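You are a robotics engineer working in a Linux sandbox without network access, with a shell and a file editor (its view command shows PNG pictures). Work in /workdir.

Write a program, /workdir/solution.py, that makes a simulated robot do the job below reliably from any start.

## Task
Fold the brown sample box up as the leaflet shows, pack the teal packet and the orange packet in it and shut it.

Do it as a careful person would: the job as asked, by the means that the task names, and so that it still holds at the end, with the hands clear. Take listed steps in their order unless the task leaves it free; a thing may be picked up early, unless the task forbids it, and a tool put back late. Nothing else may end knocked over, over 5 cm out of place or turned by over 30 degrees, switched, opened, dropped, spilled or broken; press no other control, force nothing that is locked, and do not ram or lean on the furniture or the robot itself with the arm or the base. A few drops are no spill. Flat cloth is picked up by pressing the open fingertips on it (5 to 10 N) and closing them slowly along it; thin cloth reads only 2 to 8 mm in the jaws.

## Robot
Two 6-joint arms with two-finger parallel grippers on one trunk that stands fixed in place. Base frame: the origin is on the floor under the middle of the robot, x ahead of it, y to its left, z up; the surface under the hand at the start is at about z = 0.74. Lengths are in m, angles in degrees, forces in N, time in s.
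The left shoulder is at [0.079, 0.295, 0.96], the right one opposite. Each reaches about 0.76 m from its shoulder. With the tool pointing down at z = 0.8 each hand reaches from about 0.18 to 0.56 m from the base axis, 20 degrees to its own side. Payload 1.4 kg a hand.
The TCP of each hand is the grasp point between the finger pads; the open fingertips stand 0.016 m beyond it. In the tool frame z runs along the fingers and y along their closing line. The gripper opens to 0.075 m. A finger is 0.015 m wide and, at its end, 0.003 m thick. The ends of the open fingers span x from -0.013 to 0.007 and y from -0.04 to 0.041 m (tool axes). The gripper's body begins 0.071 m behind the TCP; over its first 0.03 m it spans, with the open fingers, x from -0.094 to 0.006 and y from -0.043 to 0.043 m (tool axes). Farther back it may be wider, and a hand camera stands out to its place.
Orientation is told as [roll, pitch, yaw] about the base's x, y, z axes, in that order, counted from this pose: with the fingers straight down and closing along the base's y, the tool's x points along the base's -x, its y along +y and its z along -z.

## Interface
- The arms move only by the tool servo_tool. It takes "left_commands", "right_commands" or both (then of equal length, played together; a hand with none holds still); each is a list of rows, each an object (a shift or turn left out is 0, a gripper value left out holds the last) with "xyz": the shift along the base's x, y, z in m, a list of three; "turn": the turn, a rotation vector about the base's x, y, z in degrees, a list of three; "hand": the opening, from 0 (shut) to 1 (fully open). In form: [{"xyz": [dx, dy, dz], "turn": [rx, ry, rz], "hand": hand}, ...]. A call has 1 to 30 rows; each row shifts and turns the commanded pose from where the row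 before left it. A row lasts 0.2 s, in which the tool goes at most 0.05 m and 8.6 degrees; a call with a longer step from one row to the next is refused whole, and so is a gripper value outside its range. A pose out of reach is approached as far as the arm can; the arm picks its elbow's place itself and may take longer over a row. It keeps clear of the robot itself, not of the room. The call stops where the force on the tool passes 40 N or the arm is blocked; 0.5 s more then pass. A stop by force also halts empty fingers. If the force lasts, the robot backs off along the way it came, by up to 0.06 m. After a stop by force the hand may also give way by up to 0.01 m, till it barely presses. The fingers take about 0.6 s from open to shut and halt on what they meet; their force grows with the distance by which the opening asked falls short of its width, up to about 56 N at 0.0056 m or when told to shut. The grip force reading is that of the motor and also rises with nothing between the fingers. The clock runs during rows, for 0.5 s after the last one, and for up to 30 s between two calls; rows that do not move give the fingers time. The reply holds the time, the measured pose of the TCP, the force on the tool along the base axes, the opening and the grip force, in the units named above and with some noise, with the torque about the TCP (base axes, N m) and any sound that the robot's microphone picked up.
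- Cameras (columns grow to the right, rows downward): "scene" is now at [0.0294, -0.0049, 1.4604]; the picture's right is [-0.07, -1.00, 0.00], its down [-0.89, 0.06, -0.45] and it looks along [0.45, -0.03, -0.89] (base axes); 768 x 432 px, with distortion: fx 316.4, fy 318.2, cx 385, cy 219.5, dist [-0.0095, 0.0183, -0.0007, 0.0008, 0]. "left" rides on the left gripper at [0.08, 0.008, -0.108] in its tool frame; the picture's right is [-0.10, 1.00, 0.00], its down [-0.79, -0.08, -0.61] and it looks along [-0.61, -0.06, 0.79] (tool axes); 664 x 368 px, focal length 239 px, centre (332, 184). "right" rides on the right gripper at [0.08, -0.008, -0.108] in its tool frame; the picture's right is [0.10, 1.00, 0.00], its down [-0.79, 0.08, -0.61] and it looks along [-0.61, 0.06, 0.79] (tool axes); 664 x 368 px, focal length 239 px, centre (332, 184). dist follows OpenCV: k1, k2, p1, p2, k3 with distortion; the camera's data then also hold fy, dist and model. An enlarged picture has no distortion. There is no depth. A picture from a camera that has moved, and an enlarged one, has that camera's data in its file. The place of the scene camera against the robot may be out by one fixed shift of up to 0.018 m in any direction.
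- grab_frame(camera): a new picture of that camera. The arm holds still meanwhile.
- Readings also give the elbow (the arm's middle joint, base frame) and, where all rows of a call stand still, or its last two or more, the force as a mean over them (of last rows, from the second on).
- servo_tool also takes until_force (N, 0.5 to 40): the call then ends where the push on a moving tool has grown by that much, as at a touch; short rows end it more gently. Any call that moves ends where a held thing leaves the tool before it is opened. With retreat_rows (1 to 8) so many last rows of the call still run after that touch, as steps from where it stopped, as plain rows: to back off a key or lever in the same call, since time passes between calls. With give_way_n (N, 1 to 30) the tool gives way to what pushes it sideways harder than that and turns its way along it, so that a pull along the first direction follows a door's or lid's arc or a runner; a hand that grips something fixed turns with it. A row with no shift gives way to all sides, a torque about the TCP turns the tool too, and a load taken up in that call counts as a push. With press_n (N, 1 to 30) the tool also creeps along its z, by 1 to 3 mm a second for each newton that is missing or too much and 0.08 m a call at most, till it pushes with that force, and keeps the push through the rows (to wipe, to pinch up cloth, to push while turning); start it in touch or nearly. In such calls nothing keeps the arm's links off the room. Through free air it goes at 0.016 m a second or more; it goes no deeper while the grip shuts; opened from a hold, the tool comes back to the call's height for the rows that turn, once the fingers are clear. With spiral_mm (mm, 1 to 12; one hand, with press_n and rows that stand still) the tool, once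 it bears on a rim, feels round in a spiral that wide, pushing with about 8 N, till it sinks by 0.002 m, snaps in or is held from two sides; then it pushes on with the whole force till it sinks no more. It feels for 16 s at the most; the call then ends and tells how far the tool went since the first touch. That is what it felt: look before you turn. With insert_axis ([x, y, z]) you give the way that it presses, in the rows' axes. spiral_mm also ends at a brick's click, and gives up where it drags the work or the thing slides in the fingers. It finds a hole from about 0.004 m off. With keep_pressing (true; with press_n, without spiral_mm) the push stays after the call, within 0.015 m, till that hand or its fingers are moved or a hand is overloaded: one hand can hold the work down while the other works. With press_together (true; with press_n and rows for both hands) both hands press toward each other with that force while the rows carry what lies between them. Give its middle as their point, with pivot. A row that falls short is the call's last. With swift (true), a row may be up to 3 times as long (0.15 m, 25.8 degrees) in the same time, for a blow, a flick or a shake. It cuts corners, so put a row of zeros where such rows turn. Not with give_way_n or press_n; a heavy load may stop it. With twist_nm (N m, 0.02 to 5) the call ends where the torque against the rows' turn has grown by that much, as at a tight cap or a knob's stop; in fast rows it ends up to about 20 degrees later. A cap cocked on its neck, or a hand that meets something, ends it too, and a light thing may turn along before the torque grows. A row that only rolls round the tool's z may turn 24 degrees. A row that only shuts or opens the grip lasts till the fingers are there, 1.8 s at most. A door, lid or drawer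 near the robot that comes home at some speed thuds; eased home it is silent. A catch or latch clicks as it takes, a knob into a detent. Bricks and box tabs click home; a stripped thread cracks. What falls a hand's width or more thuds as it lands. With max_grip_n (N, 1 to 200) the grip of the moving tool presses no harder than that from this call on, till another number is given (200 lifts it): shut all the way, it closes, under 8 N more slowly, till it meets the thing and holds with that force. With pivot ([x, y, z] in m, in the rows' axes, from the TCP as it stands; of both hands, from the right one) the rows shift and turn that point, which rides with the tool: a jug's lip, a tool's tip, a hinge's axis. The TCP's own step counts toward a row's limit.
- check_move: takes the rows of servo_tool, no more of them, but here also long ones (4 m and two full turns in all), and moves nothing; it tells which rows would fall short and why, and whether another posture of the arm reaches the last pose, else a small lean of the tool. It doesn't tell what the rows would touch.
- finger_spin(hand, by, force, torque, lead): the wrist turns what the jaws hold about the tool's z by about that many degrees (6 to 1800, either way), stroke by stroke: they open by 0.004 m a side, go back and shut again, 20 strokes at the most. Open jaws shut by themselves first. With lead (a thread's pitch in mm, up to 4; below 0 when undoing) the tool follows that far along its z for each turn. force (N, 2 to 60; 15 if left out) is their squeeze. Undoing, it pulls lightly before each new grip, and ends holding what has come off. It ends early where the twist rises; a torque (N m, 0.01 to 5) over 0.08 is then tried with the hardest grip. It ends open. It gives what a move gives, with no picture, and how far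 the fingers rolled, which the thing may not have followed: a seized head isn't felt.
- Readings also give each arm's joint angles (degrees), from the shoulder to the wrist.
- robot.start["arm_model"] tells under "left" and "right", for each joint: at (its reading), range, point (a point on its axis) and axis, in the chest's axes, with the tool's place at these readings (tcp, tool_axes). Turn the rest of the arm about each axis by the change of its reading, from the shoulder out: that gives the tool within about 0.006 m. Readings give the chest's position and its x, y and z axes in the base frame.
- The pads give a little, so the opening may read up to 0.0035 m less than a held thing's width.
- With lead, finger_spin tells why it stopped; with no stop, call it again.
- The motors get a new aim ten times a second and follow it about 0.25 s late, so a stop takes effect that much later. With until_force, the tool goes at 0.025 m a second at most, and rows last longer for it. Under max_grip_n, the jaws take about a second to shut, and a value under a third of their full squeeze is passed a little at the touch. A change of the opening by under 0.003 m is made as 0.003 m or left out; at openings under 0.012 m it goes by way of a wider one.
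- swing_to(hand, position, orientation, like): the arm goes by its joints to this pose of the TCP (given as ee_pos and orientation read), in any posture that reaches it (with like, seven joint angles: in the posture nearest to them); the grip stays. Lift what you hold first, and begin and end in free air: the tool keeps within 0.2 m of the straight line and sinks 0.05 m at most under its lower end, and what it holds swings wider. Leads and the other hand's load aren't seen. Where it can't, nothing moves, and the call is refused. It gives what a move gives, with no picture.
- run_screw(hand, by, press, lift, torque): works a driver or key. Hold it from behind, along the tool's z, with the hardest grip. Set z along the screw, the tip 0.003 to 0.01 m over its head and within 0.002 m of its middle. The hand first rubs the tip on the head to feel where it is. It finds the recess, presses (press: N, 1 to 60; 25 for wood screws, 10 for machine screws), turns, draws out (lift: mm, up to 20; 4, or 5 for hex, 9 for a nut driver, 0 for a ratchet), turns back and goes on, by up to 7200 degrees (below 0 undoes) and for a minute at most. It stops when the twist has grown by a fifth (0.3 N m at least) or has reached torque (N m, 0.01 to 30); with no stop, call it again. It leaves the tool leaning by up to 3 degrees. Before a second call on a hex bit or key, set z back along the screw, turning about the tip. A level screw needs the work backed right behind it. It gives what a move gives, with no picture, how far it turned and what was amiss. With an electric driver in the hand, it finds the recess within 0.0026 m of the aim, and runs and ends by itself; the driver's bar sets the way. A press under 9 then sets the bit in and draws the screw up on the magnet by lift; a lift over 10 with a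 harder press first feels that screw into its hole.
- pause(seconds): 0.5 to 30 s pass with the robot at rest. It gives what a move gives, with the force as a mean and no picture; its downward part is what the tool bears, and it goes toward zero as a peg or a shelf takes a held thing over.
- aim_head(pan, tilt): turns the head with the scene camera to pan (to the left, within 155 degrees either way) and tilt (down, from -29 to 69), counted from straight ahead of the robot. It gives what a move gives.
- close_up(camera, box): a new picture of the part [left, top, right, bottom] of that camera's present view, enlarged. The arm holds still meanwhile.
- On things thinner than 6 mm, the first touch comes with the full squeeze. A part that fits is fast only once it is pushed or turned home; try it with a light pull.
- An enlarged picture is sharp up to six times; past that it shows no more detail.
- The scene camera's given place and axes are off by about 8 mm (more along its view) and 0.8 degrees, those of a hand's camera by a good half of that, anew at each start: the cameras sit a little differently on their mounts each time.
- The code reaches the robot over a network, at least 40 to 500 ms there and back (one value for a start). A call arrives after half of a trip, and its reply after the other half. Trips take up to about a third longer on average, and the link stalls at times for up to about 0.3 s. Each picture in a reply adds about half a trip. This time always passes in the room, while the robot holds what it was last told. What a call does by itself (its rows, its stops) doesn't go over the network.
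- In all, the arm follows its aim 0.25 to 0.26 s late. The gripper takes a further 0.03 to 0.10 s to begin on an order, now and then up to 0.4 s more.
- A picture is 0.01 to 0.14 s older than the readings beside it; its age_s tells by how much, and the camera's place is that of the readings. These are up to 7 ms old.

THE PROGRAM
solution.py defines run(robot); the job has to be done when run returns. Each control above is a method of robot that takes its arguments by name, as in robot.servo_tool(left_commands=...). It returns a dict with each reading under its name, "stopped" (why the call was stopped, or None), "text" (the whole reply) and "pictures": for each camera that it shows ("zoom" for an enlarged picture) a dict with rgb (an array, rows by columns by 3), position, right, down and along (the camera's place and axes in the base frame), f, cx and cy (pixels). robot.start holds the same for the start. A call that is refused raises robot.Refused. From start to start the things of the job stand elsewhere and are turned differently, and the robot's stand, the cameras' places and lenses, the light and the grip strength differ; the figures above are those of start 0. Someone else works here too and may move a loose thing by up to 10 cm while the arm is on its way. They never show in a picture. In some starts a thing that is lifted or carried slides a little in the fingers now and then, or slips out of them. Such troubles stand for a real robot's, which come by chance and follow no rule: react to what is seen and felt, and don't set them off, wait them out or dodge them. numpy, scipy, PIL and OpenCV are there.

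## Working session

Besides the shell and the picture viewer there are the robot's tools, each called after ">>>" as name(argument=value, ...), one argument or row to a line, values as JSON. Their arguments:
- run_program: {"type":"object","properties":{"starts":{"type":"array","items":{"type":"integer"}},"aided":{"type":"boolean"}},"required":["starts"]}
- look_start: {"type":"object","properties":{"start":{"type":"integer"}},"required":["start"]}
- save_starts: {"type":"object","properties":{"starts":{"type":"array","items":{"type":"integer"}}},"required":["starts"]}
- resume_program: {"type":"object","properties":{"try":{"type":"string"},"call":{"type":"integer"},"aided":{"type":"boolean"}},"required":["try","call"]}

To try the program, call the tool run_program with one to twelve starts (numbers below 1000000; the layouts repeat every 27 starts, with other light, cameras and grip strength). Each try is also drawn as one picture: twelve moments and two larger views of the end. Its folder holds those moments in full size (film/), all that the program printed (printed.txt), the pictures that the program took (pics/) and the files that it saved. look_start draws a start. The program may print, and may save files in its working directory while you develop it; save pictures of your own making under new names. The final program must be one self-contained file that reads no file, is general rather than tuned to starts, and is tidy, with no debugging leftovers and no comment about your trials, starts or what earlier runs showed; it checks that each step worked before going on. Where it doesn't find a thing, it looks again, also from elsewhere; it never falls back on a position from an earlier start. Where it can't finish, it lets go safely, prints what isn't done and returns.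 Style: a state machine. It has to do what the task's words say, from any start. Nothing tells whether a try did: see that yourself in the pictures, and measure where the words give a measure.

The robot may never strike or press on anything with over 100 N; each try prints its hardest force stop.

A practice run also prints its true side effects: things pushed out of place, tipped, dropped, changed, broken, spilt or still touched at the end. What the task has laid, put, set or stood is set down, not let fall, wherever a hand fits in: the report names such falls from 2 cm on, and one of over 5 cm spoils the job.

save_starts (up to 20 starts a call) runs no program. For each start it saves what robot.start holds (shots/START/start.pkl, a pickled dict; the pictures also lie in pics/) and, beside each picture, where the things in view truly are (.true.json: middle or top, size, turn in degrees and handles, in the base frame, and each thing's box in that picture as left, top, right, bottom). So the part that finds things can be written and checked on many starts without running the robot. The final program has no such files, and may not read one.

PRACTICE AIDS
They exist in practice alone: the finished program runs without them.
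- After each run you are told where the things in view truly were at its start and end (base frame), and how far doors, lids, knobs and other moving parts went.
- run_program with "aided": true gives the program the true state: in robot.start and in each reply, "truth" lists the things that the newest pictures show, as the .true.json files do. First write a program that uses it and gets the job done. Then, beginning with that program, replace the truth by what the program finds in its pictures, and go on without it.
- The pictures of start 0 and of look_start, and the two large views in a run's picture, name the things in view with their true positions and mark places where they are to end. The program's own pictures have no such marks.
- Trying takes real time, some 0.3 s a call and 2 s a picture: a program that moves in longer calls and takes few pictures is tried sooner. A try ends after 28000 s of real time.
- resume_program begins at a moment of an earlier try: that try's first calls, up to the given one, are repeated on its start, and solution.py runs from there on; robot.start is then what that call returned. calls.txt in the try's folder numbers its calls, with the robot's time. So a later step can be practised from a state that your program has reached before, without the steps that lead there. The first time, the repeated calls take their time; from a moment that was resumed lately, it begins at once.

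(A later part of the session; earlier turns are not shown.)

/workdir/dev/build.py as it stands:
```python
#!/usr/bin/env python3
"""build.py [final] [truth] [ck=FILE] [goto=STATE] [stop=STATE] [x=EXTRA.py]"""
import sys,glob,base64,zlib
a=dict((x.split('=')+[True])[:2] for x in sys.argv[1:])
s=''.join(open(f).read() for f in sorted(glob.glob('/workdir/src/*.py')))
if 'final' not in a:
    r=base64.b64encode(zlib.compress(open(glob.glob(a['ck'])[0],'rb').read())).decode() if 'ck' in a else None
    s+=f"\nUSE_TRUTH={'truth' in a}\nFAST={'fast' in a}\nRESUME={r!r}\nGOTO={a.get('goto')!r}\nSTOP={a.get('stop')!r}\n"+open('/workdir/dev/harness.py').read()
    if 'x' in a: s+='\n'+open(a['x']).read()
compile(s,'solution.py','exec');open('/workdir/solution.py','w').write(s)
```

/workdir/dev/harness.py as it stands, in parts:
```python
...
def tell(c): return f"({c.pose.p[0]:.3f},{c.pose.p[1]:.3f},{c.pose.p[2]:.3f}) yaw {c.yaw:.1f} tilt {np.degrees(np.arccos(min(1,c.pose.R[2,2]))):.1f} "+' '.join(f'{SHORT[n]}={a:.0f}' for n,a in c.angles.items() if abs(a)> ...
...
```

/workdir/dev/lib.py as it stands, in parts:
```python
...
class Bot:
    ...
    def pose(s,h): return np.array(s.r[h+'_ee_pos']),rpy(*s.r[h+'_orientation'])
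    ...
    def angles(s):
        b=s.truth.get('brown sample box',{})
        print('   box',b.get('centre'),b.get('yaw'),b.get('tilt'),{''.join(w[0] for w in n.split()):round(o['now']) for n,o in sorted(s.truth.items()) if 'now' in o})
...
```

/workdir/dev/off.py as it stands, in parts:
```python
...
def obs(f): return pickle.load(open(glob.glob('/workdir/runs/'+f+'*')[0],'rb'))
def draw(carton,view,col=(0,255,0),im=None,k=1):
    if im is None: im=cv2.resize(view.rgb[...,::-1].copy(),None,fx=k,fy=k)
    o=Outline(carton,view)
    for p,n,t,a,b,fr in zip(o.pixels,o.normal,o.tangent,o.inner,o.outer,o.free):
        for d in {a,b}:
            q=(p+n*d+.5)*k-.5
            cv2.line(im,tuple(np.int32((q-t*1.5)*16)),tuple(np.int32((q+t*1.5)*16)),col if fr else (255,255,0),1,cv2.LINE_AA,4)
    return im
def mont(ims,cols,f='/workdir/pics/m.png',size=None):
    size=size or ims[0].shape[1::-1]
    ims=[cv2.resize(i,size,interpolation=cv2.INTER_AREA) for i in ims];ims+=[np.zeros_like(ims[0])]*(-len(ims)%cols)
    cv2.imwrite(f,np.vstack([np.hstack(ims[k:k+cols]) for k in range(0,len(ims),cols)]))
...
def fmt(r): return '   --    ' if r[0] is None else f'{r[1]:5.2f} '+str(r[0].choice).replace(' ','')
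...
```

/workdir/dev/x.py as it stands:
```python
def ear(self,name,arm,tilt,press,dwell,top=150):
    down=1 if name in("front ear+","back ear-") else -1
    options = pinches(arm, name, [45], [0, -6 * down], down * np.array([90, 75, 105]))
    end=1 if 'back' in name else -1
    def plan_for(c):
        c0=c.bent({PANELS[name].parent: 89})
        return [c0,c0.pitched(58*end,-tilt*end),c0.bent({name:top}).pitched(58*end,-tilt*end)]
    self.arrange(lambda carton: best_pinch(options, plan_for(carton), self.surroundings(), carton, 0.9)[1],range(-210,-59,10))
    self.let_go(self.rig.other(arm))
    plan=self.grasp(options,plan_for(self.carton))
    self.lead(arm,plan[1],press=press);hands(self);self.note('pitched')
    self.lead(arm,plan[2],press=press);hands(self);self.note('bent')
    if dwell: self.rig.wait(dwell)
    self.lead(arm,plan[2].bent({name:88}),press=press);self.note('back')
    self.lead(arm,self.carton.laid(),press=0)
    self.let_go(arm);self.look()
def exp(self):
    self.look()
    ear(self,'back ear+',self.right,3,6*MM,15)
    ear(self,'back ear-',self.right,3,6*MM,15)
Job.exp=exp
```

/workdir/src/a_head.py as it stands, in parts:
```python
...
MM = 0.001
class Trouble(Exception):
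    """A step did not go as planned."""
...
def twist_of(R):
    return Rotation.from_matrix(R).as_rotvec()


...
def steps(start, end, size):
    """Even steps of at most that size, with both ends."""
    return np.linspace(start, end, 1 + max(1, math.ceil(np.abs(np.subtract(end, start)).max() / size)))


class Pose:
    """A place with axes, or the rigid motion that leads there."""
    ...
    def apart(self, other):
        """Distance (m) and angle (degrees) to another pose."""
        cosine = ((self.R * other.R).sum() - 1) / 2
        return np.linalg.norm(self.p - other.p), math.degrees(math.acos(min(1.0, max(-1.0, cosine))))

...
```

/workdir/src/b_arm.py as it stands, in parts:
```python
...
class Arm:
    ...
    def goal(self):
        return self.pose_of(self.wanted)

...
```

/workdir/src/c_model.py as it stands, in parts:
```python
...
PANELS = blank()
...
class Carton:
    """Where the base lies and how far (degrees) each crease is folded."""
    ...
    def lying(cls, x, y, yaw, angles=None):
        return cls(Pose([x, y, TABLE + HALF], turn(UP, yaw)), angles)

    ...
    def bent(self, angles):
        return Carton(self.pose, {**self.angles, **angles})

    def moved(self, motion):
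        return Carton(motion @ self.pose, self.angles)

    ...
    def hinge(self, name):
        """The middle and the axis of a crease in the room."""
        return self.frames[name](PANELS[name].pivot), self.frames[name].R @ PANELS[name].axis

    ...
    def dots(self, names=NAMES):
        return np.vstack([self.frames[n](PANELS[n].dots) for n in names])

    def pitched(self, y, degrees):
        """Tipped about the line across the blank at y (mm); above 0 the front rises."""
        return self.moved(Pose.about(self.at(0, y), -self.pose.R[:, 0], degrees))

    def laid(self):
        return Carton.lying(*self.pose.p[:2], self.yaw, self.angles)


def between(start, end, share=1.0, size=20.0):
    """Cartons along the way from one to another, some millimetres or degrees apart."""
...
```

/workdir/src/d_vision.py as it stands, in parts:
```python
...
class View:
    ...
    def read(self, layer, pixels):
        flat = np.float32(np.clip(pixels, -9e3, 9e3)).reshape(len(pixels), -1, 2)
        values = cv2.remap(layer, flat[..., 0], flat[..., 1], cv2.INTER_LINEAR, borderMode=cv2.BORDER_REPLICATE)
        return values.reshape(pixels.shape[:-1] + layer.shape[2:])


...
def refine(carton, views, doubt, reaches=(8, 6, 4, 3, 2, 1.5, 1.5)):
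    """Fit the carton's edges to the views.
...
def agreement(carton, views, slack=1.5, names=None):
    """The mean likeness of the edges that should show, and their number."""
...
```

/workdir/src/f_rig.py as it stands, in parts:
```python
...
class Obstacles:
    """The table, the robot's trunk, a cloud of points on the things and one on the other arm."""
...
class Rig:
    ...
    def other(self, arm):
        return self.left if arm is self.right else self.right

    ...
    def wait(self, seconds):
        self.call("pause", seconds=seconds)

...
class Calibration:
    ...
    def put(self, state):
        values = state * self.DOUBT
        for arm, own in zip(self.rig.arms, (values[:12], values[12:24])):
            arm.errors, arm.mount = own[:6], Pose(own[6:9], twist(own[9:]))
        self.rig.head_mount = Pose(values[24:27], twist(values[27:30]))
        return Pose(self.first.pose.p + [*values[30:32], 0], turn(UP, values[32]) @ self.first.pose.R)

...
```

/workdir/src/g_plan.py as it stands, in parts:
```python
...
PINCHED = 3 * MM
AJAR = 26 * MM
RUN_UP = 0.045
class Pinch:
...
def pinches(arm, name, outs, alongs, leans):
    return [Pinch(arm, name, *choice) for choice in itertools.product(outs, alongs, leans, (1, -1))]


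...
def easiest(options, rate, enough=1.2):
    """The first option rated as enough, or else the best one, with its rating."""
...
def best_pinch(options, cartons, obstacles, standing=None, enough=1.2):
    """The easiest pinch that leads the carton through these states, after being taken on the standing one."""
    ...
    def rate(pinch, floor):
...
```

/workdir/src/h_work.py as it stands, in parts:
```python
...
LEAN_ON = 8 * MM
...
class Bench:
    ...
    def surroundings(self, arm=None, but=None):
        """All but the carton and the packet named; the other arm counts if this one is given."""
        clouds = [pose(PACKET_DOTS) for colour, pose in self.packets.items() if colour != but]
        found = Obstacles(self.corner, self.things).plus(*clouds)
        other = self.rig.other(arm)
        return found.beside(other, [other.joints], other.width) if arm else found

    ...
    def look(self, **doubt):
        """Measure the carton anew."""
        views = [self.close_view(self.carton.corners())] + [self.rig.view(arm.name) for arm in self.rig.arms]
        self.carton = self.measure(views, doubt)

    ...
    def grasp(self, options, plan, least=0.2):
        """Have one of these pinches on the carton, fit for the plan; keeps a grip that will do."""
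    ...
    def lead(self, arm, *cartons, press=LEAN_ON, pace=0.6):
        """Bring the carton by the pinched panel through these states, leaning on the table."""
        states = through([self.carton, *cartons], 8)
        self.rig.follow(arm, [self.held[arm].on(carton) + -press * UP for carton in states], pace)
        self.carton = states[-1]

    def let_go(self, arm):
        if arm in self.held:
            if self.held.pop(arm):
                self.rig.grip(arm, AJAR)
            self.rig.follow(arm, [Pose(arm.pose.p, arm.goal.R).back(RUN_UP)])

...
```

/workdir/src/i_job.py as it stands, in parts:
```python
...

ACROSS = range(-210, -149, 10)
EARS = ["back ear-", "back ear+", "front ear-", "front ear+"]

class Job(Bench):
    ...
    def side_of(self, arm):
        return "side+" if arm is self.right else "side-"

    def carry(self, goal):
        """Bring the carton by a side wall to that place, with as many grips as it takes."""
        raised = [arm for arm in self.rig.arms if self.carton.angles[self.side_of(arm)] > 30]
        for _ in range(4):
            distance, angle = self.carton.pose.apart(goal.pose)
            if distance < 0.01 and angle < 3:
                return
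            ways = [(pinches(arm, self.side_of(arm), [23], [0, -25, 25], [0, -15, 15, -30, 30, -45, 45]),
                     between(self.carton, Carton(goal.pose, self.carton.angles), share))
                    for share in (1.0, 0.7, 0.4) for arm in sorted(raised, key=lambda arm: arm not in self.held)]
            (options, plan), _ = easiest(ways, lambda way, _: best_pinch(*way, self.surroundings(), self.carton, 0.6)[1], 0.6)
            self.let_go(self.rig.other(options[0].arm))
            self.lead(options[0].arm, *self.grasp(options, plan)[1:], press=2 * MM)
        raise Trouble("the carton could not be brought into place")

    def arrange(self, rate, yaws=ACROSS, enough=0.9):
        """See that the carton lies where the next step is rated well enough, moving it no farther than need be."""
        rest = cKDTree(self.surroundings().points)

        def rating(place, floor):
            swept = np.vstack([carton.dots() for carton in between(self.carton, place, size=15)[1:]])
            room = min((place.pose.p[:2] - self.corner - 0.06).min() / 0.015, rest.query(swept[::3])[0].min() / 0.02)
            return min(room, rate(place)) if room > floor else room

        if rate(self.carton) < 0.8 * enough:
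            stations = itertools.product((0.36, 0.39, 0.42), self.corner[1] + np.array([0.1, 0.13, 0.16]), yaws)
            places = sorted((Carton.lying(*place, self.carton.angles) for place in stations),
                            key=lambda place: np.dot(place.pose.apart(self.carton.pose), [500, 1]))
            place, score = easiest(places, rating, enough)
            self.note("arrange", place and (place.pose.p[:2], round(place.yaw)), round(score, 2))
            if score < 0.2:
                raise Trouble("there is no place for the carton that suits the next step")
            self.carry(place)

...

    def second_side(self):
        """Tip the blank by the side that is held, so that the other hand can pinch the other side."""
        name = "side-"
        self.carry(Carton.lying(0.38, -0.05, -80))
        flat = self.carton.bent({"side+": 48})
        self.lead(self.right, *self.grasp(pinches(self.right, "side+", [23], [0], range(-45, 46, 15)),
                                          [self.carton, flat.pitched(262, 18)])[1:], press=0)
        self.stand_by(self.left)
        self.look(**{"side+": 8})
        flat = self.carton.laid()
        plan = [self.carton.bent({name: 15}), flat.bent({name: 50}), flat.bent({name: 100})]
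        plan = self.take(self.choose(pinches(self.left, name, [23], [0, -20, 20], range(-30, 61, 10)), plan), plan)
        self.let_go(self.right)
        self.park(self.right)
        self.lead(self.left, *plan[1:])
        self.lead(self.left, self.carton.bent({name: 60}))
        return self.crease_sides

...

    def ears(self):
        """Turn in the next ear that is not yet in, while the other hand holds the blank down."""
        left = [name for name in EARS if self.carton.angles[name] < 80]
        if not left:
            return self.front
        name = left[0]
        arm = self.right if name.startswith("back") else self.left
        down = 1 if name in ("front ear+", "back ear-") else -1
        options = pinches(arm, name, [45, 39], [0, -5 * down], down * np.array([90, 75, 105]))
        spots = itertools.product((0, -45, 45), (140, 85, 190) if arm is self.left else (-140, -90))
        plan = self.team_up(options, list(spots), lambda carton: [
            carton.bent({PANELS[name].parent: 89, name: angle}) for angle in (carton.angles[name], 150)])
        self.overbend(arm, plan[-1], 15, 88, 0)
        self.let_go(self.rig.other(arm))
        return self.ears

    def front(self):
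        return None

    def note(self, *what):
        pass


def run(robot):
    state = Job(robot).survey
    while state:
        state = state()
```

View /workdir/runs/039_start0/film.png

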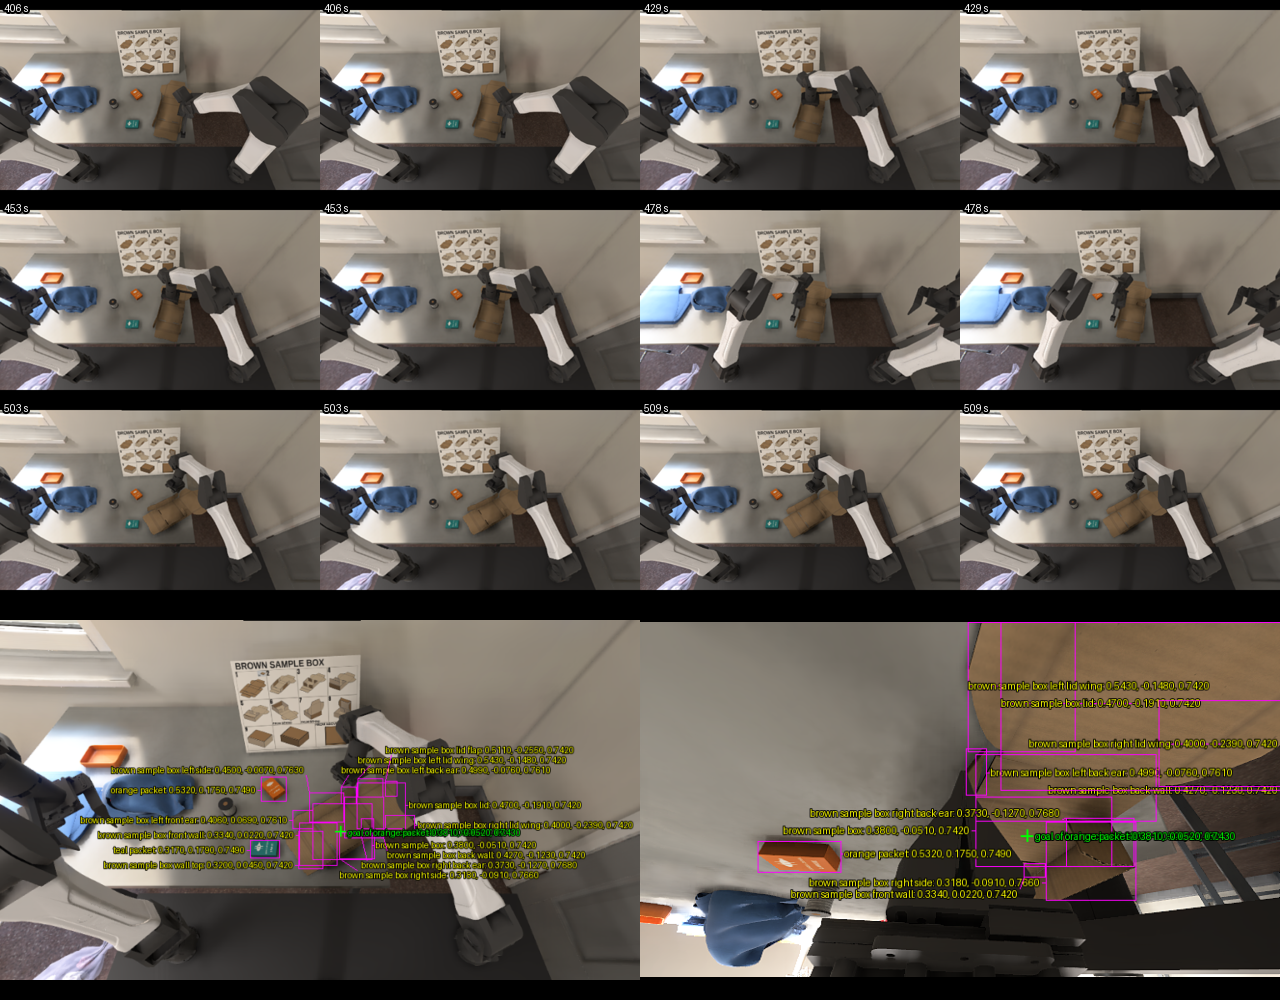

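```bash
cd /workdir; python3 - <<'EOF'
s=open('dev/x.py').read()
s=s.replace("    ear(self,'back ear+',self.right,3,6*MM,15)\n","")
open('dev/x.py','w').write(s)
EOF
python3 dev/build.py truth ck='runs/032_start0/ck_0164*' goto=exp x=dev/x.py
```

```text
(no output)
```

>>> resume_program(
  try="032_start0",
  call=164,
  aided=true,
)

```text
start 0: the program ran to its end; ended at 498 s after 43 calls; force stops 0; side effects: none; picture: runs/040_start0/film.png
truly, at the start (base frame, m): brown sample box middle [0.386, -0.034, 0.741], turned -114.0 degrees; teal packet middle [0.317, 0.179, 0.749], turned -1.0 degrees; brown sample box inside top [0.388, -0.035, 0.743], turned -114.0 degrees; orange packet middle [0.532, 0.175, 0.749], turned -48.0 degrees; brown sample box right side middle [0.348, -0.122, 0.741], turned to -0.0 degrees (shut 90.0, open 0.0); brown sample box right front ear middle [0.268, -0.086, 0.741], turned to -0.0 degrees (shut 90.0, open 0.0); spool of white cord middle [0.45, 0.31, 0.763], turned 180.0 degrees; brown sample box front wall middle [0.308, 0.0, 0.741], turned to -0.0 degrees (shut 90.0, open 0.0); brown sample box wall top middle [0.283, 0.011, 0.741], turned to -0.0 degrees (shut 90.0, open 0.0); brown sample box right back ear middle [0.426, -0.156, 0.741], turned to 0.0 degrees (shut 90.0, open 0.0); brown sample box inner wall middle [0.258, 0.022, 0.741], turned to 0.0 degrees (shut 90.0, open 0.0); brown sample box left front ear middle [0.345, 0.088, 0.741], turned to -0.0 degrees (shut 90.0, open 0.0); brown sample box back wall middle [0.465, -0.069, 0.741], turned to -0.0 degrees (shut 90.0, open 0.0); brown sample box left side middle [0.425, 0.053, 0.741], turned to -0.0 degrees (shut 90.0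, open 0.0); brown sample box left back ear middle [0.503, 0.019, 0.741], turned to 0.0 degrees (shut 90.0, open 0.0); brown sample box right lid wing middle [0.507, -0.18, 0.741], turned to 0.0 degrees (shut 90.0, open 0.0)
truly, at the end (base frame, m): brown sample box middle [0.396, -0.046, 0.742], turned -150.0 degrees; teal packet middle [0.317, 0.179, 0.749], turned -1.0 degrees; brown sample box inside top [0.397, -0.047, 0.743], turned -150.0 degrees; orange packet middle [0.532, 0.175, 0.749], turned -48.0 degrees; brown sample box left back ear middle [0.465, -0.074, 0.767], turned to 87.3 degrees (shut 90.0, open 0.0); brown sample box back wall middle [0.439, -0.12, 0.742], turned to -0.4 degrees (shut 90.0, open 0.0); brown sample box left side middle [0.459, -0.009, 0.766], turned to 87.7 degrees (shut 90.0, open 0.0); brown sample box right back ear middle [0.374, -0.157, 0.766], turned to -1.3 degrees (shut 90.0, open 0.0); brown sample box right side middle [0.332, -0.083, 0.766], turned to 83.5 degrees (shut 90.0, open 0.0); brown sample box lid middle [0.48, -0.19, 0.742], turned to 0.0 degrees (shut 90.0, open 0.0); brown sample box left lid wing middle [0.554, -0.15, 0.742], turned to 0.1 degrees (shut 90.0, open 0.0); brown sample box right lid wing middle [0.408, -0.234, 0.742], turned to 1.3 degrees (shut 90.0, open 0.0); brown sample box front wall middle [0.353, 0.028, 0.742], turned to 1.0 degrees (shut 90.0, open 0.0); brown sample box left front ear middle [0.42, 0.068, 0.765], turned to -10.4 degrees (shut 90.0, open 0.0); brown sample box right front ear middle [0.288, -0.008, 0.765], turned to -1.3 degrees (shut 90.0, open 0.0); brown sample box wall top middle [0.34, 0.052, 0.742], turned to 0.1 degrees (shut 90.0, open 0.0)
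truly, parts that move: brown sample box right side turns from 90 (shut) to 0 (open) degrees: -0 at the start, -0 to 83.8 on the way, 83.5 at the end; brown sample box right front ear turns from 90 (shut) to 0 (open) degrees: -0 at the start, -1.3 to -0 on the way, -1.3 at the end; brown sample box front wall turns from 90 (shut) to 0 (open) degrees: -0 at the start, -0 to 1.1 on the way, 1 at the end; brown sample box wall top turns from 90 (shut) to 0 (open) degrees: -0 at the start, -0 to 0.1 on the way, 0.1 at the end; brown sample box right back ear turns from 90 (shut) to 0 (open) degrees: 0 at the start, -1.3 to 0 on the way, -1.3 at the end; brown sample box inner wall turns from 90 (shut) to 0 (open) degrees: 0 at the start, 0 to 0 on the way, 0 at the end; brown sample box left front ear turns from 90 (shut) to 0 (open) degrees: -0 at the start, -10.5 to -0 on the way, -10.4 at the end; brown sample box back wall turns from 90 (shut) to 0 (open) degrees: -0 at the start, -0.6 to 0.7 on the way, -0.4 at the end
 [167] look: expected (0.394,-0.050,0.741) yaw -103.9 tilt 0.0 s+=84 fe+=-1 be+=-1 s-=87 fe-=-10 be-=-11 f=1 w+=1 
        truth    (0.394,-0.050,0.741) yaw -103.9 tilt 0.0 s+=84 fe+=-1 be+=-1 s-=87 fe-=-10 be-=-11 f=1 w+=1
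 [167 t=407] arrange (array([ 0.39 , -0.051]), -150) 0.99 
 [167 t=407] pinch left side- 2.0 (23, 0, 15, -1) 
 [172] look: expected (0.394,-0.050,0.741) yaw -103.9 tilt 0.0 s+=84 fe+=-1 be+=-1 s-=87 fe-=-10 be-=-11 f=1 w+=1 
        truth    (0.394,-0.050,0.741) yaw -103.9 tilt 0.0 s+=84 fe+=-1 be+=-1 s-=87 fe-=-10 be-=-11 f=1 w+=1
 [180 t=434] pinch right back ear- 0.99 (45, -6, 75, 1) 
 [185] look: expected (0.390,-0.051,0.741) yaw -150.0 tilt 0.0 s+=84 fe+=-1 be+=-1 s-=87 fe-=-10 be-=-11 f=1 w+=1 
        truth    (0.392,-0.052,0.741) yaw -149.3 tilt 0.0 s+=84 fe+=-1 be+=-1 s-=87 fe-=-10 be-=-11 w+=1
     l err [-1.9  3.3  0.6] [ 0.4 -0.1  0.1] w 0.0745 F [2.1, 1.5, 0.3]
     r err [2.9 1.6 8.8] [ 1.3 -0.3 -0.5] w 0.0021 F [10.0, 3.4, -0.1]
 [197 t=461] pitched | T (0.398,-0.046,0.743) yaw -148.0 tilt 1.2 s+=84 fe+=-1 be+=-1 s-=89 fe-=-10 be-=-8 f=1 w+=1
     l err [-2.1  3.   0.5] [ 0.4 -0.1  0.1] w 0.0745 F [2.1, 1.3, 0.9]
     r err [3.1 8.8 9.1] [ 3.  -0.6  0.1] w 0.0021 F [-7.1, -7.2, 5.1]
 [199 t=472] bent | T (0.402,-0.046,0.743) yaw -145.0 tilt 1.2 s+=84 fe+=-1 be+=-1 s-=92 fe-=-10 be-=154 f=1 w+=1
 [201 t=492] back | T (0.402,-0.045,0.743) yaw -145.3 tilt 1.2 s+=84 fe+=-1 be+=-1 s-=91 fe-=-10 be-=92 f=1 w+=1
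 [207] look: expected (0.392,-0.052,0.741) yaw -149.3 tilt 0.0 s+=84 fe+=-1 be+=-1 s-=89 fe-=-10 be-=88 f=1 w+=1 
        truth    (0.396,-0.046,0.741) yaw -150.0 tilt 0.0 s+=84 fe+=-1 be+=-1 s-=88 fe-=-10 be-=87 f=1 w+=1
=== 207 t=496 end
```

```bash
cd /workdir; cat > dev/vo.py <<'EOF'
exec(open('/workdir/dev/off.py').read())
ims=[]
for f in sys.argv[1:]:
    views,exp,a,k,t,fresh=obs(f);print(f,'T',tell(t))
    for v in views:
        c=refine(t,[v],{'shift':.02,'turn':(1,1,5)},(16,10,6,4,3,2,1.5))[0]
        print('  ',v.arm.name if v.arm else 'scene',((c.pose.p-t.pose.p)*1e3).round(1),np.degrees(twist_of(c.pose.R@t.pose.R.T)).round(1),np.round(agreement(t,[v]),2),np.round(agreement(c,[v]),2))
        ims.append(draw(t,v))
mont(ims,3,size=(664,368))
EOF
python3 dev/vo.py 040_start0/obs_0167 040_start0/obs_0172 040_start0/obs_0185 040_start0/obs_0207
```

```text
040_start0/obs_0167 T (0.394,-0.050,0.741) yaw -103.9 tilt 0.0 s+=84 fe+=-1 be+=-1 s-=87 fe-=-10 be-=-11 f=1 w+=1
   scene [-3.1 -0.5  0.6] [-0.2  0.2 -0.2] [  0.46 180.75] [  0.48 180.38]
   left [0. 0. 0.] [0. 0. 0.] [0. 0.] [0. 0.]
   right [-4.1  1.2  0.8] [-0.1 -0.2 -1. ] [  0.49 167.65] [  0.52 163.57]
040_start0/obs_0172 T (0.394,-0.050,0.741) yaw -103.9 tilt 0.0 s+=84 fe+=-1 be+=-1 s-=87 fe-=-10 be-=-11 f=1 w+=1
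   scene [-3.1 -0.6  0.8] [-0.1  0.2 -0.3] [  0.41 201.26] [  0.44 206.65]
   left [-2.9 -1.1 -0.8] [-0.2 -0.1 -0.4] [  0.36 164.51] [  0.42 168.81]
   right [-10.9 -13.6 -10.3] [-0.3  0.2 -0.6] [ 0.07 46.  ] [ 0.66 66.  ]
040_start0/obs_0185 T (0.392,-0.052,0.741) yaw -149.3 tilt 0.0 s+=84 fe+=-1 be+=-1 s-=87 fe-=-10 be-=-11 w+=1
   scene [-1.4 -0.2 -1.1] [ 0.  -0.1 -0.1] [  0.43 264.52] [  0.47 265.42]
   left [0. 0. 0.] [0. 0. 0.] [0. 0.] [0. 0.]
   right [-7.4 -2.2 -3.2] [ 0.2 -0.1  0.1] [  0.33 150.69] [  0.55 160.11]
040_start0/obs_0207 T (0.396,-0.046,0.741) yaw -150.0 tilt 0.0 s+=84 fe+=-1 be+=-1 s-=88 fe-=-10 be-=87 f=1 w+=1
   scene [-1.6 -0.3 -0.1] [-0.3 -0.2 -0.2] [  0.42 247.59] [  0.45 248.12]
   left [0. 0. 0.] [0. 0. 0.] [0. 0.] [0. 0.]
   right [-2.1 -1.5 -1.1] [ 0.  -0.4 -0.7] [  0.33 184.25] [  0.42 170.22]
```

View /workdir/pics/m.png

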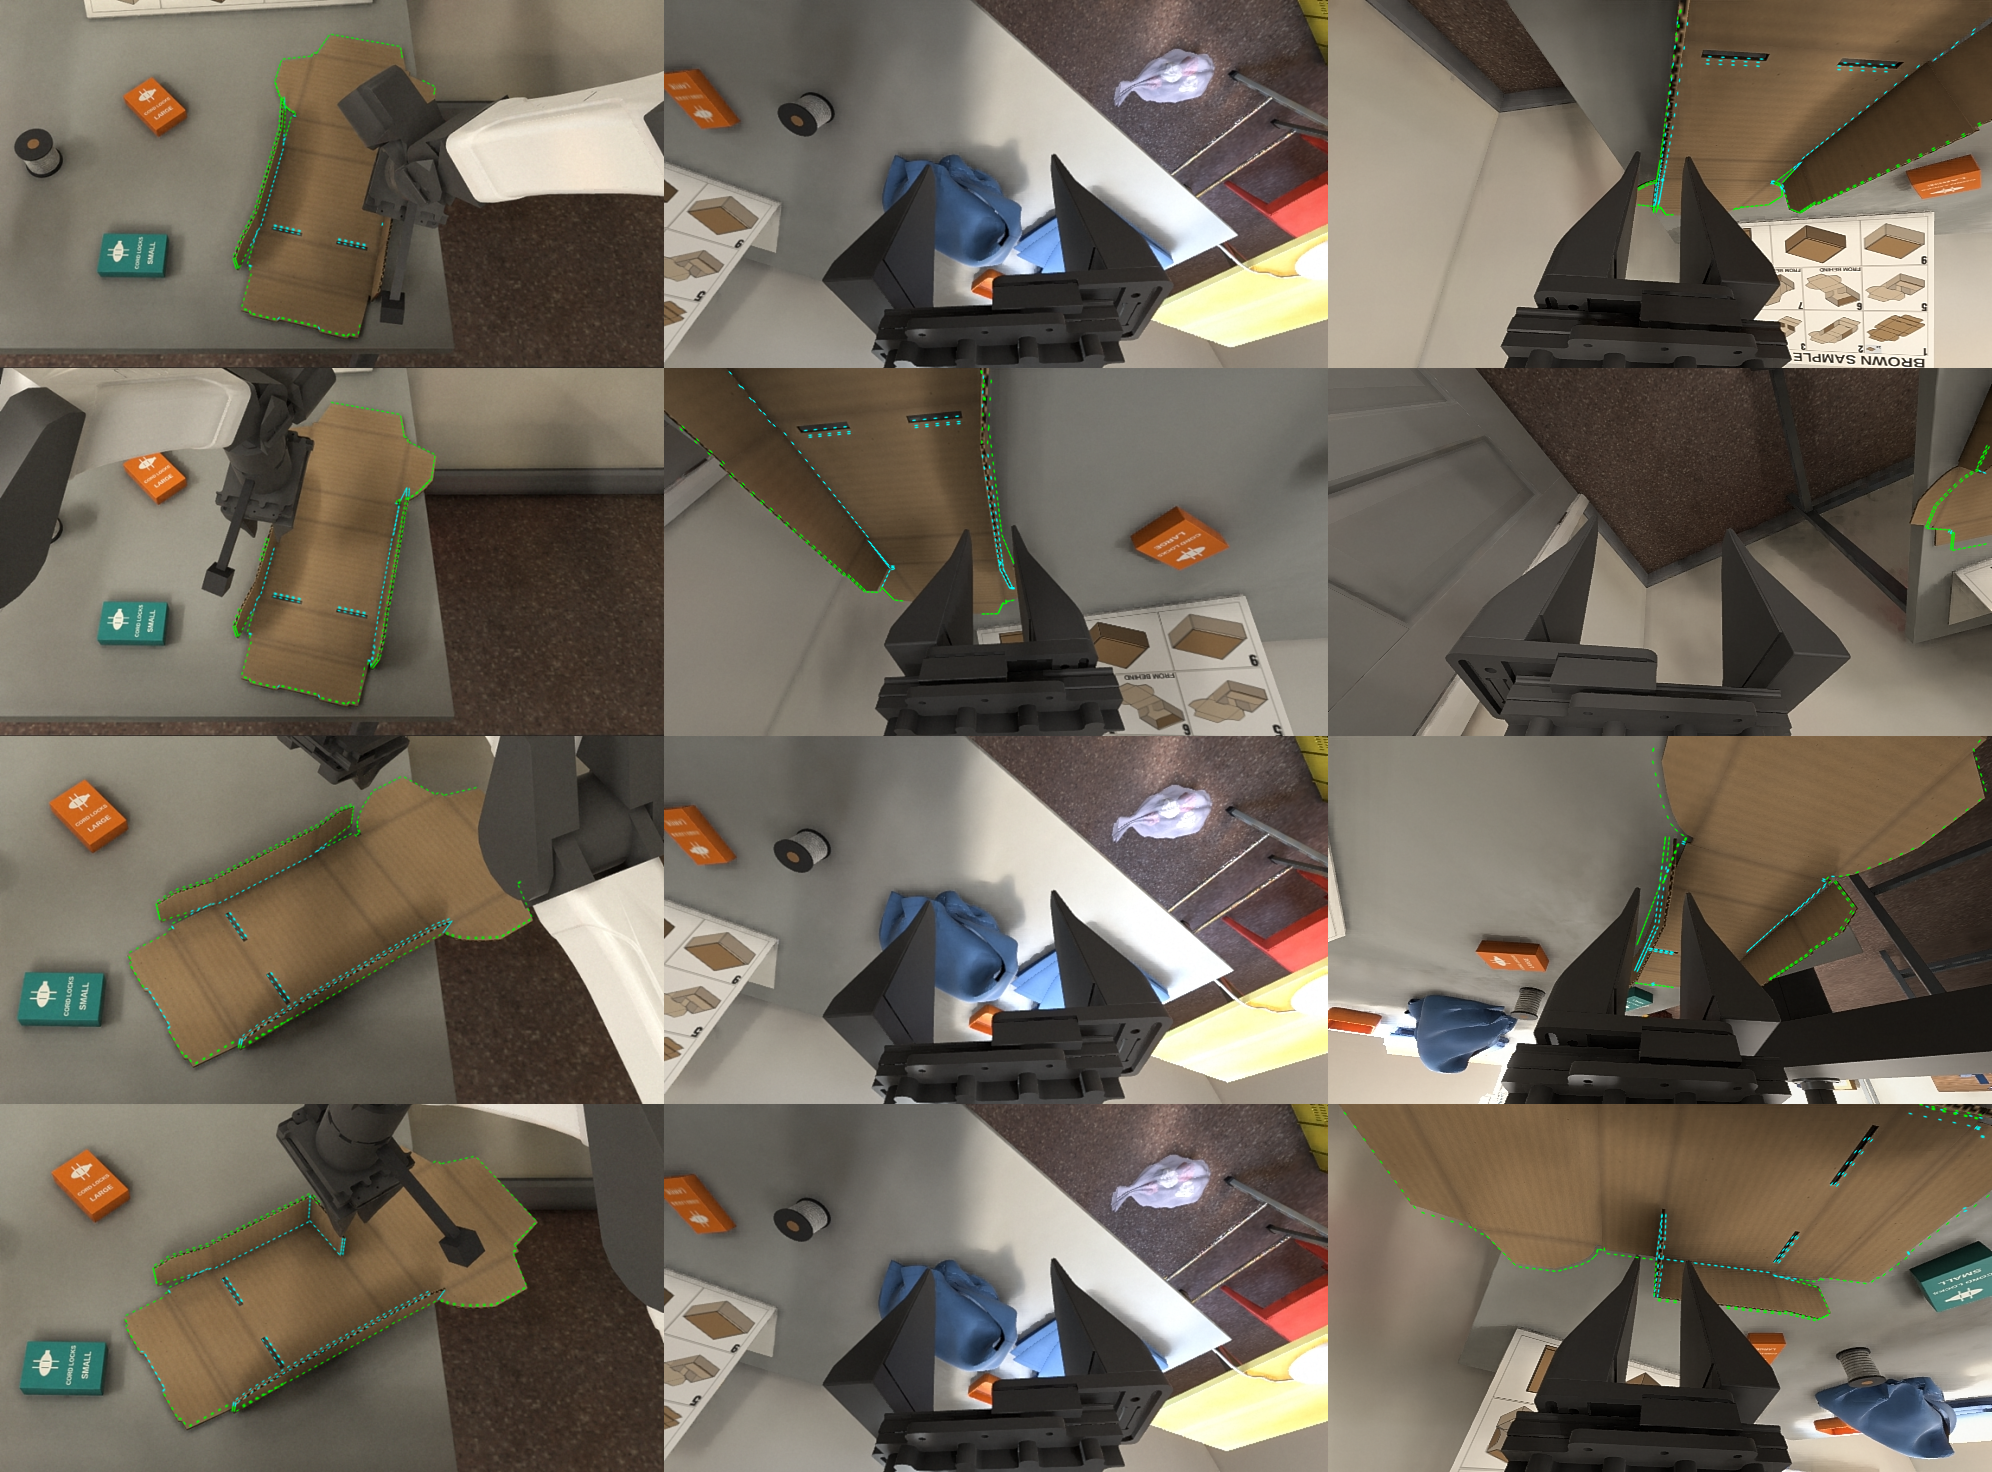

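```bash
cd /workdir; cat > dev/e1.py <<'EOF'
exec(open('/workdir/dev/off.py').read())
ob=Obstacles((.2,-.3))
for x,y in((.38,-.04),(.42,-.1)):
  print(x,y,EARS)
  for yaw in range(-360,0,15):
    c=Carton.lying(x,y,yaw,{'side+':87,'side-':87});out=[];t0=time.time()
    for name in EARS:
      for arm in (L,Rt):
        down=1 if name in("front ear+","back ear-") else -1
        options = pinches(arm, name, [45], [0, -6 * down], down * np.array([90, 75, 105,60]))
        plan=[c.bent({PANELS[name].parent: 89, name: a}) for a in (c.angles[name], 153)]
        pinch, score = best_pinch(options, plan, ob, c, 0.9)
        out.append(f'{arm.name[0]}{score:.1f}' if score>.3 else '    ')
      out.append('|');c=c.bent({name:90})
    print(f'{yaw:5d}',' '.join(out))
EOF
python3 dev/e1.py
cat > dev/e2.py <<'EOF'
exec(open('/workdir/dev/off.py').read())
up={'side+':87,'side-':87,**{e:87 for e in EARS}}
for cy in(-.128,-.228,-.278,-.328):
  ob=Obstacles((.3,cy))
  for name,y0,ang,reach,outs in(('side+',-90,{},.0715,[23]),('inner',0,up,.1165,[20])):
    for x in(.38,.44,.5):
      out=[]
      for dy in(-30,-15,0,15,30):
        best=(None,-1)
        for over in(0.0,.015,-.015):
          c=Carton.lying(x,0,y0+dy,ang);c=c.moved(Pose([0,cy+over-c.hinge(name)[0][1],0]))
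          k='front' if name=='inner' else name
          if c.pose.p[1]-cy<.045: continue
          for first in(0,12):
            plan=[c.bent({k:first}),c.bent({k:50}),c.bent({k:95})]
            r=best_pinch(pinches(Rt,name,outs,[0,-25,25],range(-75,76,15)),plan,ob,c,.9)
            best=max(best,r,key=lambda r:r[1])
        out.append(f'{fmt(best):22s}')
      print(cy,name,x,'|'.join(out))
EOF
python3 dev/e2.py
```

```text
0.38 -0.04 ['back ear-', 'back ear+', 'front ear-', 'front ear+']
 -360      r1.3 | l0.9      |      r1.5 |      r1.1 |
 -345      r1.3 |           |      r1.5 |      r1.1 |
 -330      r1.0 |           |      r1.5 |      r1.0 |
 -315      r0.5 |      r0.9 |      r1.5 |           |
 -300      r0.5 |      r0.9 |      r1.3 |           |
 -285           |           |      r1.3 |           |
 -270           |           |           | l0.5      |
 -255           | l0.5      |           | l1.3      |
 -240           | l0.5      |           | l1.3      |
 -225           | l0.5      |           | l1.3      |
 -210           | l1.0      |           | l1.3      |
 -195      r0.9 | l0.8      | l1.1      | l1.3      |
 -180      r1.1 |      r1.5 | l0.9      |      r1.3 |
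 -165      r1.1 |      r1.5 |           |      r1.3 |
 -150      r1.0 |      r1.5 |           |      r1.0 |
 -135           |      r1.5 |      r0.9 |      r0.5 |
 -120           |      r1.3 |      r0.9 |      r0.5 |
 -105           |      r1.3 |           |           |
  -90 l0.5      |           |           |           |
  -75 l1.3      |           | l0.5      |           |
  -60 l1.3      |           | l0.5      |           |
  -45 l1.3      |           | l0.5      |           |
  -30 l1.3      |           | l1.0      |           |
  -15 l1.3      | l1.1      | l0.8      |      r0.9 |
0.42 -0.1 ['back ear-', 'back ear+', 'front ear-', 'front ear+']
 -360      r1.3 |           |      r1.5 |      r1.1 |
 -345      r1.1 |           |      r1.5 |      r1.1 |
 -330      r1.5 |      r0.9 |      r1.5 |      r0.7 |
 -315      r1.3 |      r1.1 |      r1.0 |           |
 -300      r1.3 |      r1.1 |      r1.3 |           |
 -285           |      r0.9 |      r0.9 |           |
 -270           |           |           |           |
 -255           | l0.5      |           | l0.5      |
 -240           | l0.5      |           | l0.5      |
 -225           | l0.5      |           | l0.5      |
 -210           | l0.5      |           | l0.5      |
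 -195      r1.1 |      r0.5 |           | l0.7 r1.2 |
 -180      r1.1 |      r1.5 |           |      r1.3 |
 -165      r1.1 |      r1.5 |           |      r1.1 |
 -150      r0.7 |      r1.5 |      r0.9 |      r1.3 |
 -135           |      r1.0 |      r1.1 |      r1.3 |
 -120           |      r1.3 |      r1.1 |      r1.3 |
 -105           |      r0.9 |      r0.9 |           |
  -90           |           |           |           |
  -75 l0.5      |           | l0.5      |           |
  -60 l0.5      |           | l0.5      |           |
  -45 l0.5      |           | l0.5      |           |
  -30 l0.5      |           | l0.5      |           |
  -15 l0.7 r1.2 |           |      r0.5 |      r1.1 |
-0.128 side+ 0.38  1.21 (23,0,15,1)     | 1.26 (23,0,0,1)      | 1.21 (23,0,-15,1)    | 1.08 (23,0,-30,1)    | 1.10 (23,0,-30,1)    
-0.128 side+ 0.44  1.23 (23,-25,15,1)   | 1.27 (23,0,0,1)      | 1.25 (23,0,-15,1)    | 1.15 (23,0,-30,1)    | 0.98 (23,0,-45,1)    
-0.128 side+ 0.5  1.89 (23,0,0,1)      | 1.57 (23,0,-15,1)    | 1.66 (23,0,-30,1)    | 1.12 (23,0,-45,1)    | 1.08 (23,0,-45,1)    
-0.128 inner 0.38  1.28 (20,0,30,1)     | 1.28 (20,0,0,1)      | 1.28 (20,0,-15,1)    | 1.21 (20,0,-30,1)    | 1.05 (20,0,-30,1)    
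-0.128 inner 0.44  1.22 (20,0,15,1)     | 1.35 (20,0,0,1)      | 1.37 (20,0,-15,1)    | 1.30 (20,0,-30,1)    | 1.23 (20,0,-60,1)    
-0.128 inner 0.5  1.25 (20,0,0,1)      | 1.74 (20,0,-15,1)    | 1.83 (20,0,-30,1)    | 1.60 (20,0,-45,1)    | 1.78 (20,25,-60,1)   
-0.228 side+ 0.38  1.62 (23,0,15,1)     | 1.66 (23,0,0,1)      | 1.13 (23,0,-15,1)    | 1.24 (23,0,-30,1)    | 0.99 (23,25,-45,1)   
-0.228 side+ 0.44  1.27 (23,0,0,1)      | 1.21 (23,0,-15,1)    | 1.13 (23,0,-15,1)    | 0.95 (23,0,-30,1)    | 0.80 (23,25,-45,1)   
-0.228 side+ 0.5  1.29 (23,0,0,1)      | 1.30 (23,0,-15,1)    | 1.25 (23,0,-30,1)    | 1.12 (23,0,-45,1)    | 0.50 (23,0,-45,1)    
-0.228 inner 0.38  1.63 (20,-25,15,1)   | 1.72 (20,0,0,1)      | 1.06 (20,0,-30,1)    | 1.18 (20,0,-30,1)    | 0.90 (20,25,-45,1)   
-0.228 inner 0.44  1.27 (20,0,0,1)      | 1.20 (20,0,-15,1)    | 1.16 (20,0,-30,1)    | 1.01 (20,0,-45,1)    | 0.89 (20,0,-60,1)    
-0.228 inner 0.5  1.31 (20,-25,0,1)    | 1.28 (20,0,-15,1)    | 1.26 (20,0,-30,1)    | 1.23 (20,0,-45,1)    | 1.19 (20,0,-60,1)    
-0.278 side+ 0.38  0.52 (23,0,15,1)     | 1.38 (23,-25,-15,1)  | 1.19 (23,0,-30,1)    | 1.04 (23,25,-45,1)   |-0.46 (23,25,-60,1)   
-0.278 side+ 0.44  1.39 (23,-25,-15,1)  | 1.26 (23,-25,-30,1)  | 1.12 (23,0,-45,1)    | 0.82 (23,0,-45,1)    |-0.46 (23,25,-60,1)   
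-0.278 side+ 0.5  1.57 (23,-25,-15,1)  | 1.66 (23,0,-30,1)    | 1.12 (23,0,-45,1)    | 0.82 (23,0,-45,1)    |-0.46 (23,25,-60,1)   
-0.278 inner 0.38  0.65 (20,-25,15,1)   | 1.41 (20,-25,-15,1)  | 1.16 (20,0,-30,1)    | 0.94 (20,25,-45,1)   | 0.54 (20,25,-60,1)   
-0.278 inner 0.44  1.39 (20,0,0,1)      | 1.17 (20,0,-30,1)    | 1.25 (20,0,-45,1)    | 1.05 (20,0,-60,1)    | 0.62 (20,-25,-60,1)  
-0.278 inner 0.5  1.52 (20,0,-15,1)    | 1.68 (20,0,-30,1)    | 1.60 (20,0,-45,1)    | 1.46 (20,0,-60,1)    | 1.37 (20,25,-75,1)   
-0.328 side+ 0.38  0.40 (23,-25,0,1)    | 1.56 (23,-25,-15,1)  | 0.98 (23,0,-30,1)    | 0.71 (23,25,-45,1)   |-0.54 (23,25,-60,1)   
-0.328 side+ 0.44  1.21 (23,0,-15,1)    | 1.10 (23,-25,-30,1)  | 1.15 (23,0,-30,1)    | 0.87 (23,25,-45,1)   |-0.46 (23,25,-60,1)   
-0.328 side+ 0.5  1.39 (23,-25,-15,1)  | 1.26 (23,-25,-30,1)  | 1.12 (23,0,-45,1)    | 0.82 (23,25,-45,1)   |-0.46 (23,25,-60,1)   
-0.328 inner 0.38 -0.24 (20,0,15,1)     | 1.60 (20,-25,-15,1)  | 1.25 (20,0,-30,1)    | 0.91 (20,0,-45,1)    | 0.50 (20,-25,-60,1)  
-0.328 inner 0.44  1.55 (20,0,0,1)      | 1.07 (20,0,-30,1)    | 1.12 (20,0,-30,1)    | 0.83 (20,25,-45,1)   | 0.70 (20,0,-75,1)    
-0.328 inner 0.5  1.29 (20,-25,-15,1)  | 1.18 (20,0,-30,1)    | 1.22 (20,0,-45,1)    | 1.31 (20,0,-60,1)    | 0.91 (20,25,-75,1)   
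```

```bash
cd /workdir; python3 - <<'EOF'
def sub(f,a,b,c=1):
    s=open(f).read();assert a in s,(f,a);open(f,'w').write(s.replace(a,b,c))
sub('src/g_plan.py',"AJAR = 26 * MM","AJAR = 34 * MM")
s=open('src/i_job.py').read()
a=s.index("    def arrange(self");b=s.index("    def second_side")
s=s[:a]+'''    def arrange(self, rate, yaws=range(-210, -59, 15), enough=0.9):
        """See that the carton lies where the next step is rated well enough, moving it no farther than need be."""
        rest = cKDTree(self.surroundings().points)

        def rating(place, floor):
            room = (place.dots().mean(0)[:2] - self.corner - 0.02).min() / 0.02
            if room > floor:
                swept = np.vstack([carton.dots()[::3] for carton in between(self.carton, place, size=15)[1:]])
                room = min(room, rest.query(swept, distance_upper_bound=0.05)[0].min() / 0.02)
            return min(room, rate(place)) if room > floor else room

        if rate(self.carton) < 0.8 * enough:
            stations = itertools.product((0.38, 0.42, 0.46), self.corner[1] + np.array([0.08, 0.12, 0.16, 0.2]), yaws)
            places = sorted((Carton.lying(*place, self.carton.angles) for place in stations),
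                            key=lambda place: np.dot(place.pose.apart(self.carton.pose), [500, 1]))
            place, score = easiest(places, rating, enough)
            self.note("arrange", place and (place.pose.p[:2], round(place.yaw)), round(score, 2))
            if score < 0.2:
                raise Trouble("there is no place for the carton that suits the next step")
            self.carry(place)

    def prepare(self, ways, **where):
        """Arrange the carton for one of the ways, each some pinches and what gives their plan, and take hold.

        Returns the arm and the plan.
        """
        def best(carton):
            return easiest(ways, lambda way, _: best_pinch(way[0], way[1](carton), self.surroundings(), carton, 0.9)[1], 0.9)

        self.arrange(lambda carton: best(carton)[1], **where)
        options, plan_for = best(self.carton)[0] or ways[0]
        self.let_go(self.rig.other(options[0].arm))
        return options[0].arm, self.grasp(options, plan_for(self.carton))

    def overbend(self, arm, plan, dwell, rest, press=LEAN_ON):
        """Hold the pinched panel well past its place, so that it springs back to about there."""
        name = self.held[arm].name
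        self.lead(arm, *plan[1:], press=press)
        for _ in range(math.ceil(dwell / 30)):
            self.rig.wait(dwell / math.ceil(dwell / 30))
        self.note("overbent")
        self.lead(arm, self.carton.bent({name: rest}), press=press)
        self.lead(arm, self.carton.laid(), press=0)
        self.let_go(arm)
        self.look(**{name: 10})

'''+s[b:]
a=s.index("    def ears(self");b=s.index("    def note(")
s=s[:a]+'''    def ears(self):
        """Turn in an ear that is not yet in, bearing on the far end of its side so that the blank stays put."""
        def way(name, arm):
            down, end = (1 if name in ("front ear+", "back ear-") else -1), (1 if "back" in name else -1)

            def plan_for(carton):
                upright = carton.bent({PANELS[name].parent: 89})
                return [upright] + [c.pitched(58 * end, -3 * end) for c in (upright, upright.bent({name: 153}))]

            return pinches(arm, name, [45], [0, -6 * down], down * np.array([90, 75, 105, 60])), plan_for

        ways = [way(name, arm) for name in EARS if self.carton.angles[name] < 78 for arm in (self.right, self.left)]
        if not ways:
            return self.front
        self.overbend(*self.prepare(ways), 15, 88, 6 * MM)
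        return self.ears

    def roll(self, name, holds):
        """Fold a wall up by rolling the carton over that crease and back, so that the table does the bending."""
        y = PANELS[name].pivot[1] / MM

        def plan_for(carton):
            return [carton.pitched(y, np.sign(y) * a).bent({name: a}) for a in steps(0, 88, 11)]

        arm, plan = self.prepare([(options, plan_for) for options in holds])
        self.lead(arm, *plan[1:], press=6 * MM)
        self.rig.wait(10)
        self.note("rolled")
        self.lead(arm, *plan[-2::-1], press=2 * MM)
        self.carton = self.carton.bent({name: 45})
        self.let_go(arm)
        self.look(**{name: 15})

    def front(self):
        self.roll("front", [pinches(arm, name, [23], [0, -25, 25], [0, -15, 15, -30, 30, -45, 45])
                            for arm in (self.right, self.left) for name in ("side+", "side-")])
        return None

'''+s[b:]
s=s.replace('ACROSS = range(-210, -149, 10)\n','')
s=s.replace('''            ways = [(pinches(arm, self.side_of(arm), [23], [0, -25, 25], [0, -15, 15, -30, 30, -45, 45]),
                     between(self.carton, Carton(goal.pose, self.carton.angles), share))
                    for share in (1.0, 0.7, 0.4) for arm in sorted(raised, key=lambda arm: arm not in self.held)]
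''','''            ways = [(pinches(arm, name, [23], [0, -25, 25], [0, -15, 15, -30, 30, -45, 45]),
                     between(self.carton, Carton(goal.pose, self.carton.angles), share))
                    for share in (1.0, 0.7, 0.4) for arm in (self.right, self.left) for name in raised]
''').replace('''raised = [arm for arm in self.rig.arms if self.carton.angles[self.side_of(arm)] > 30]''','''raised = [name for name in ("side+", "side-") if self.carton.angles[name] > 30]''')
open('src/i_job.py','w').write(s)
EOF
python3 dev/build.py truth fast ck='runs/032_start0/ck_0164*'
```

```text
(no output)
```

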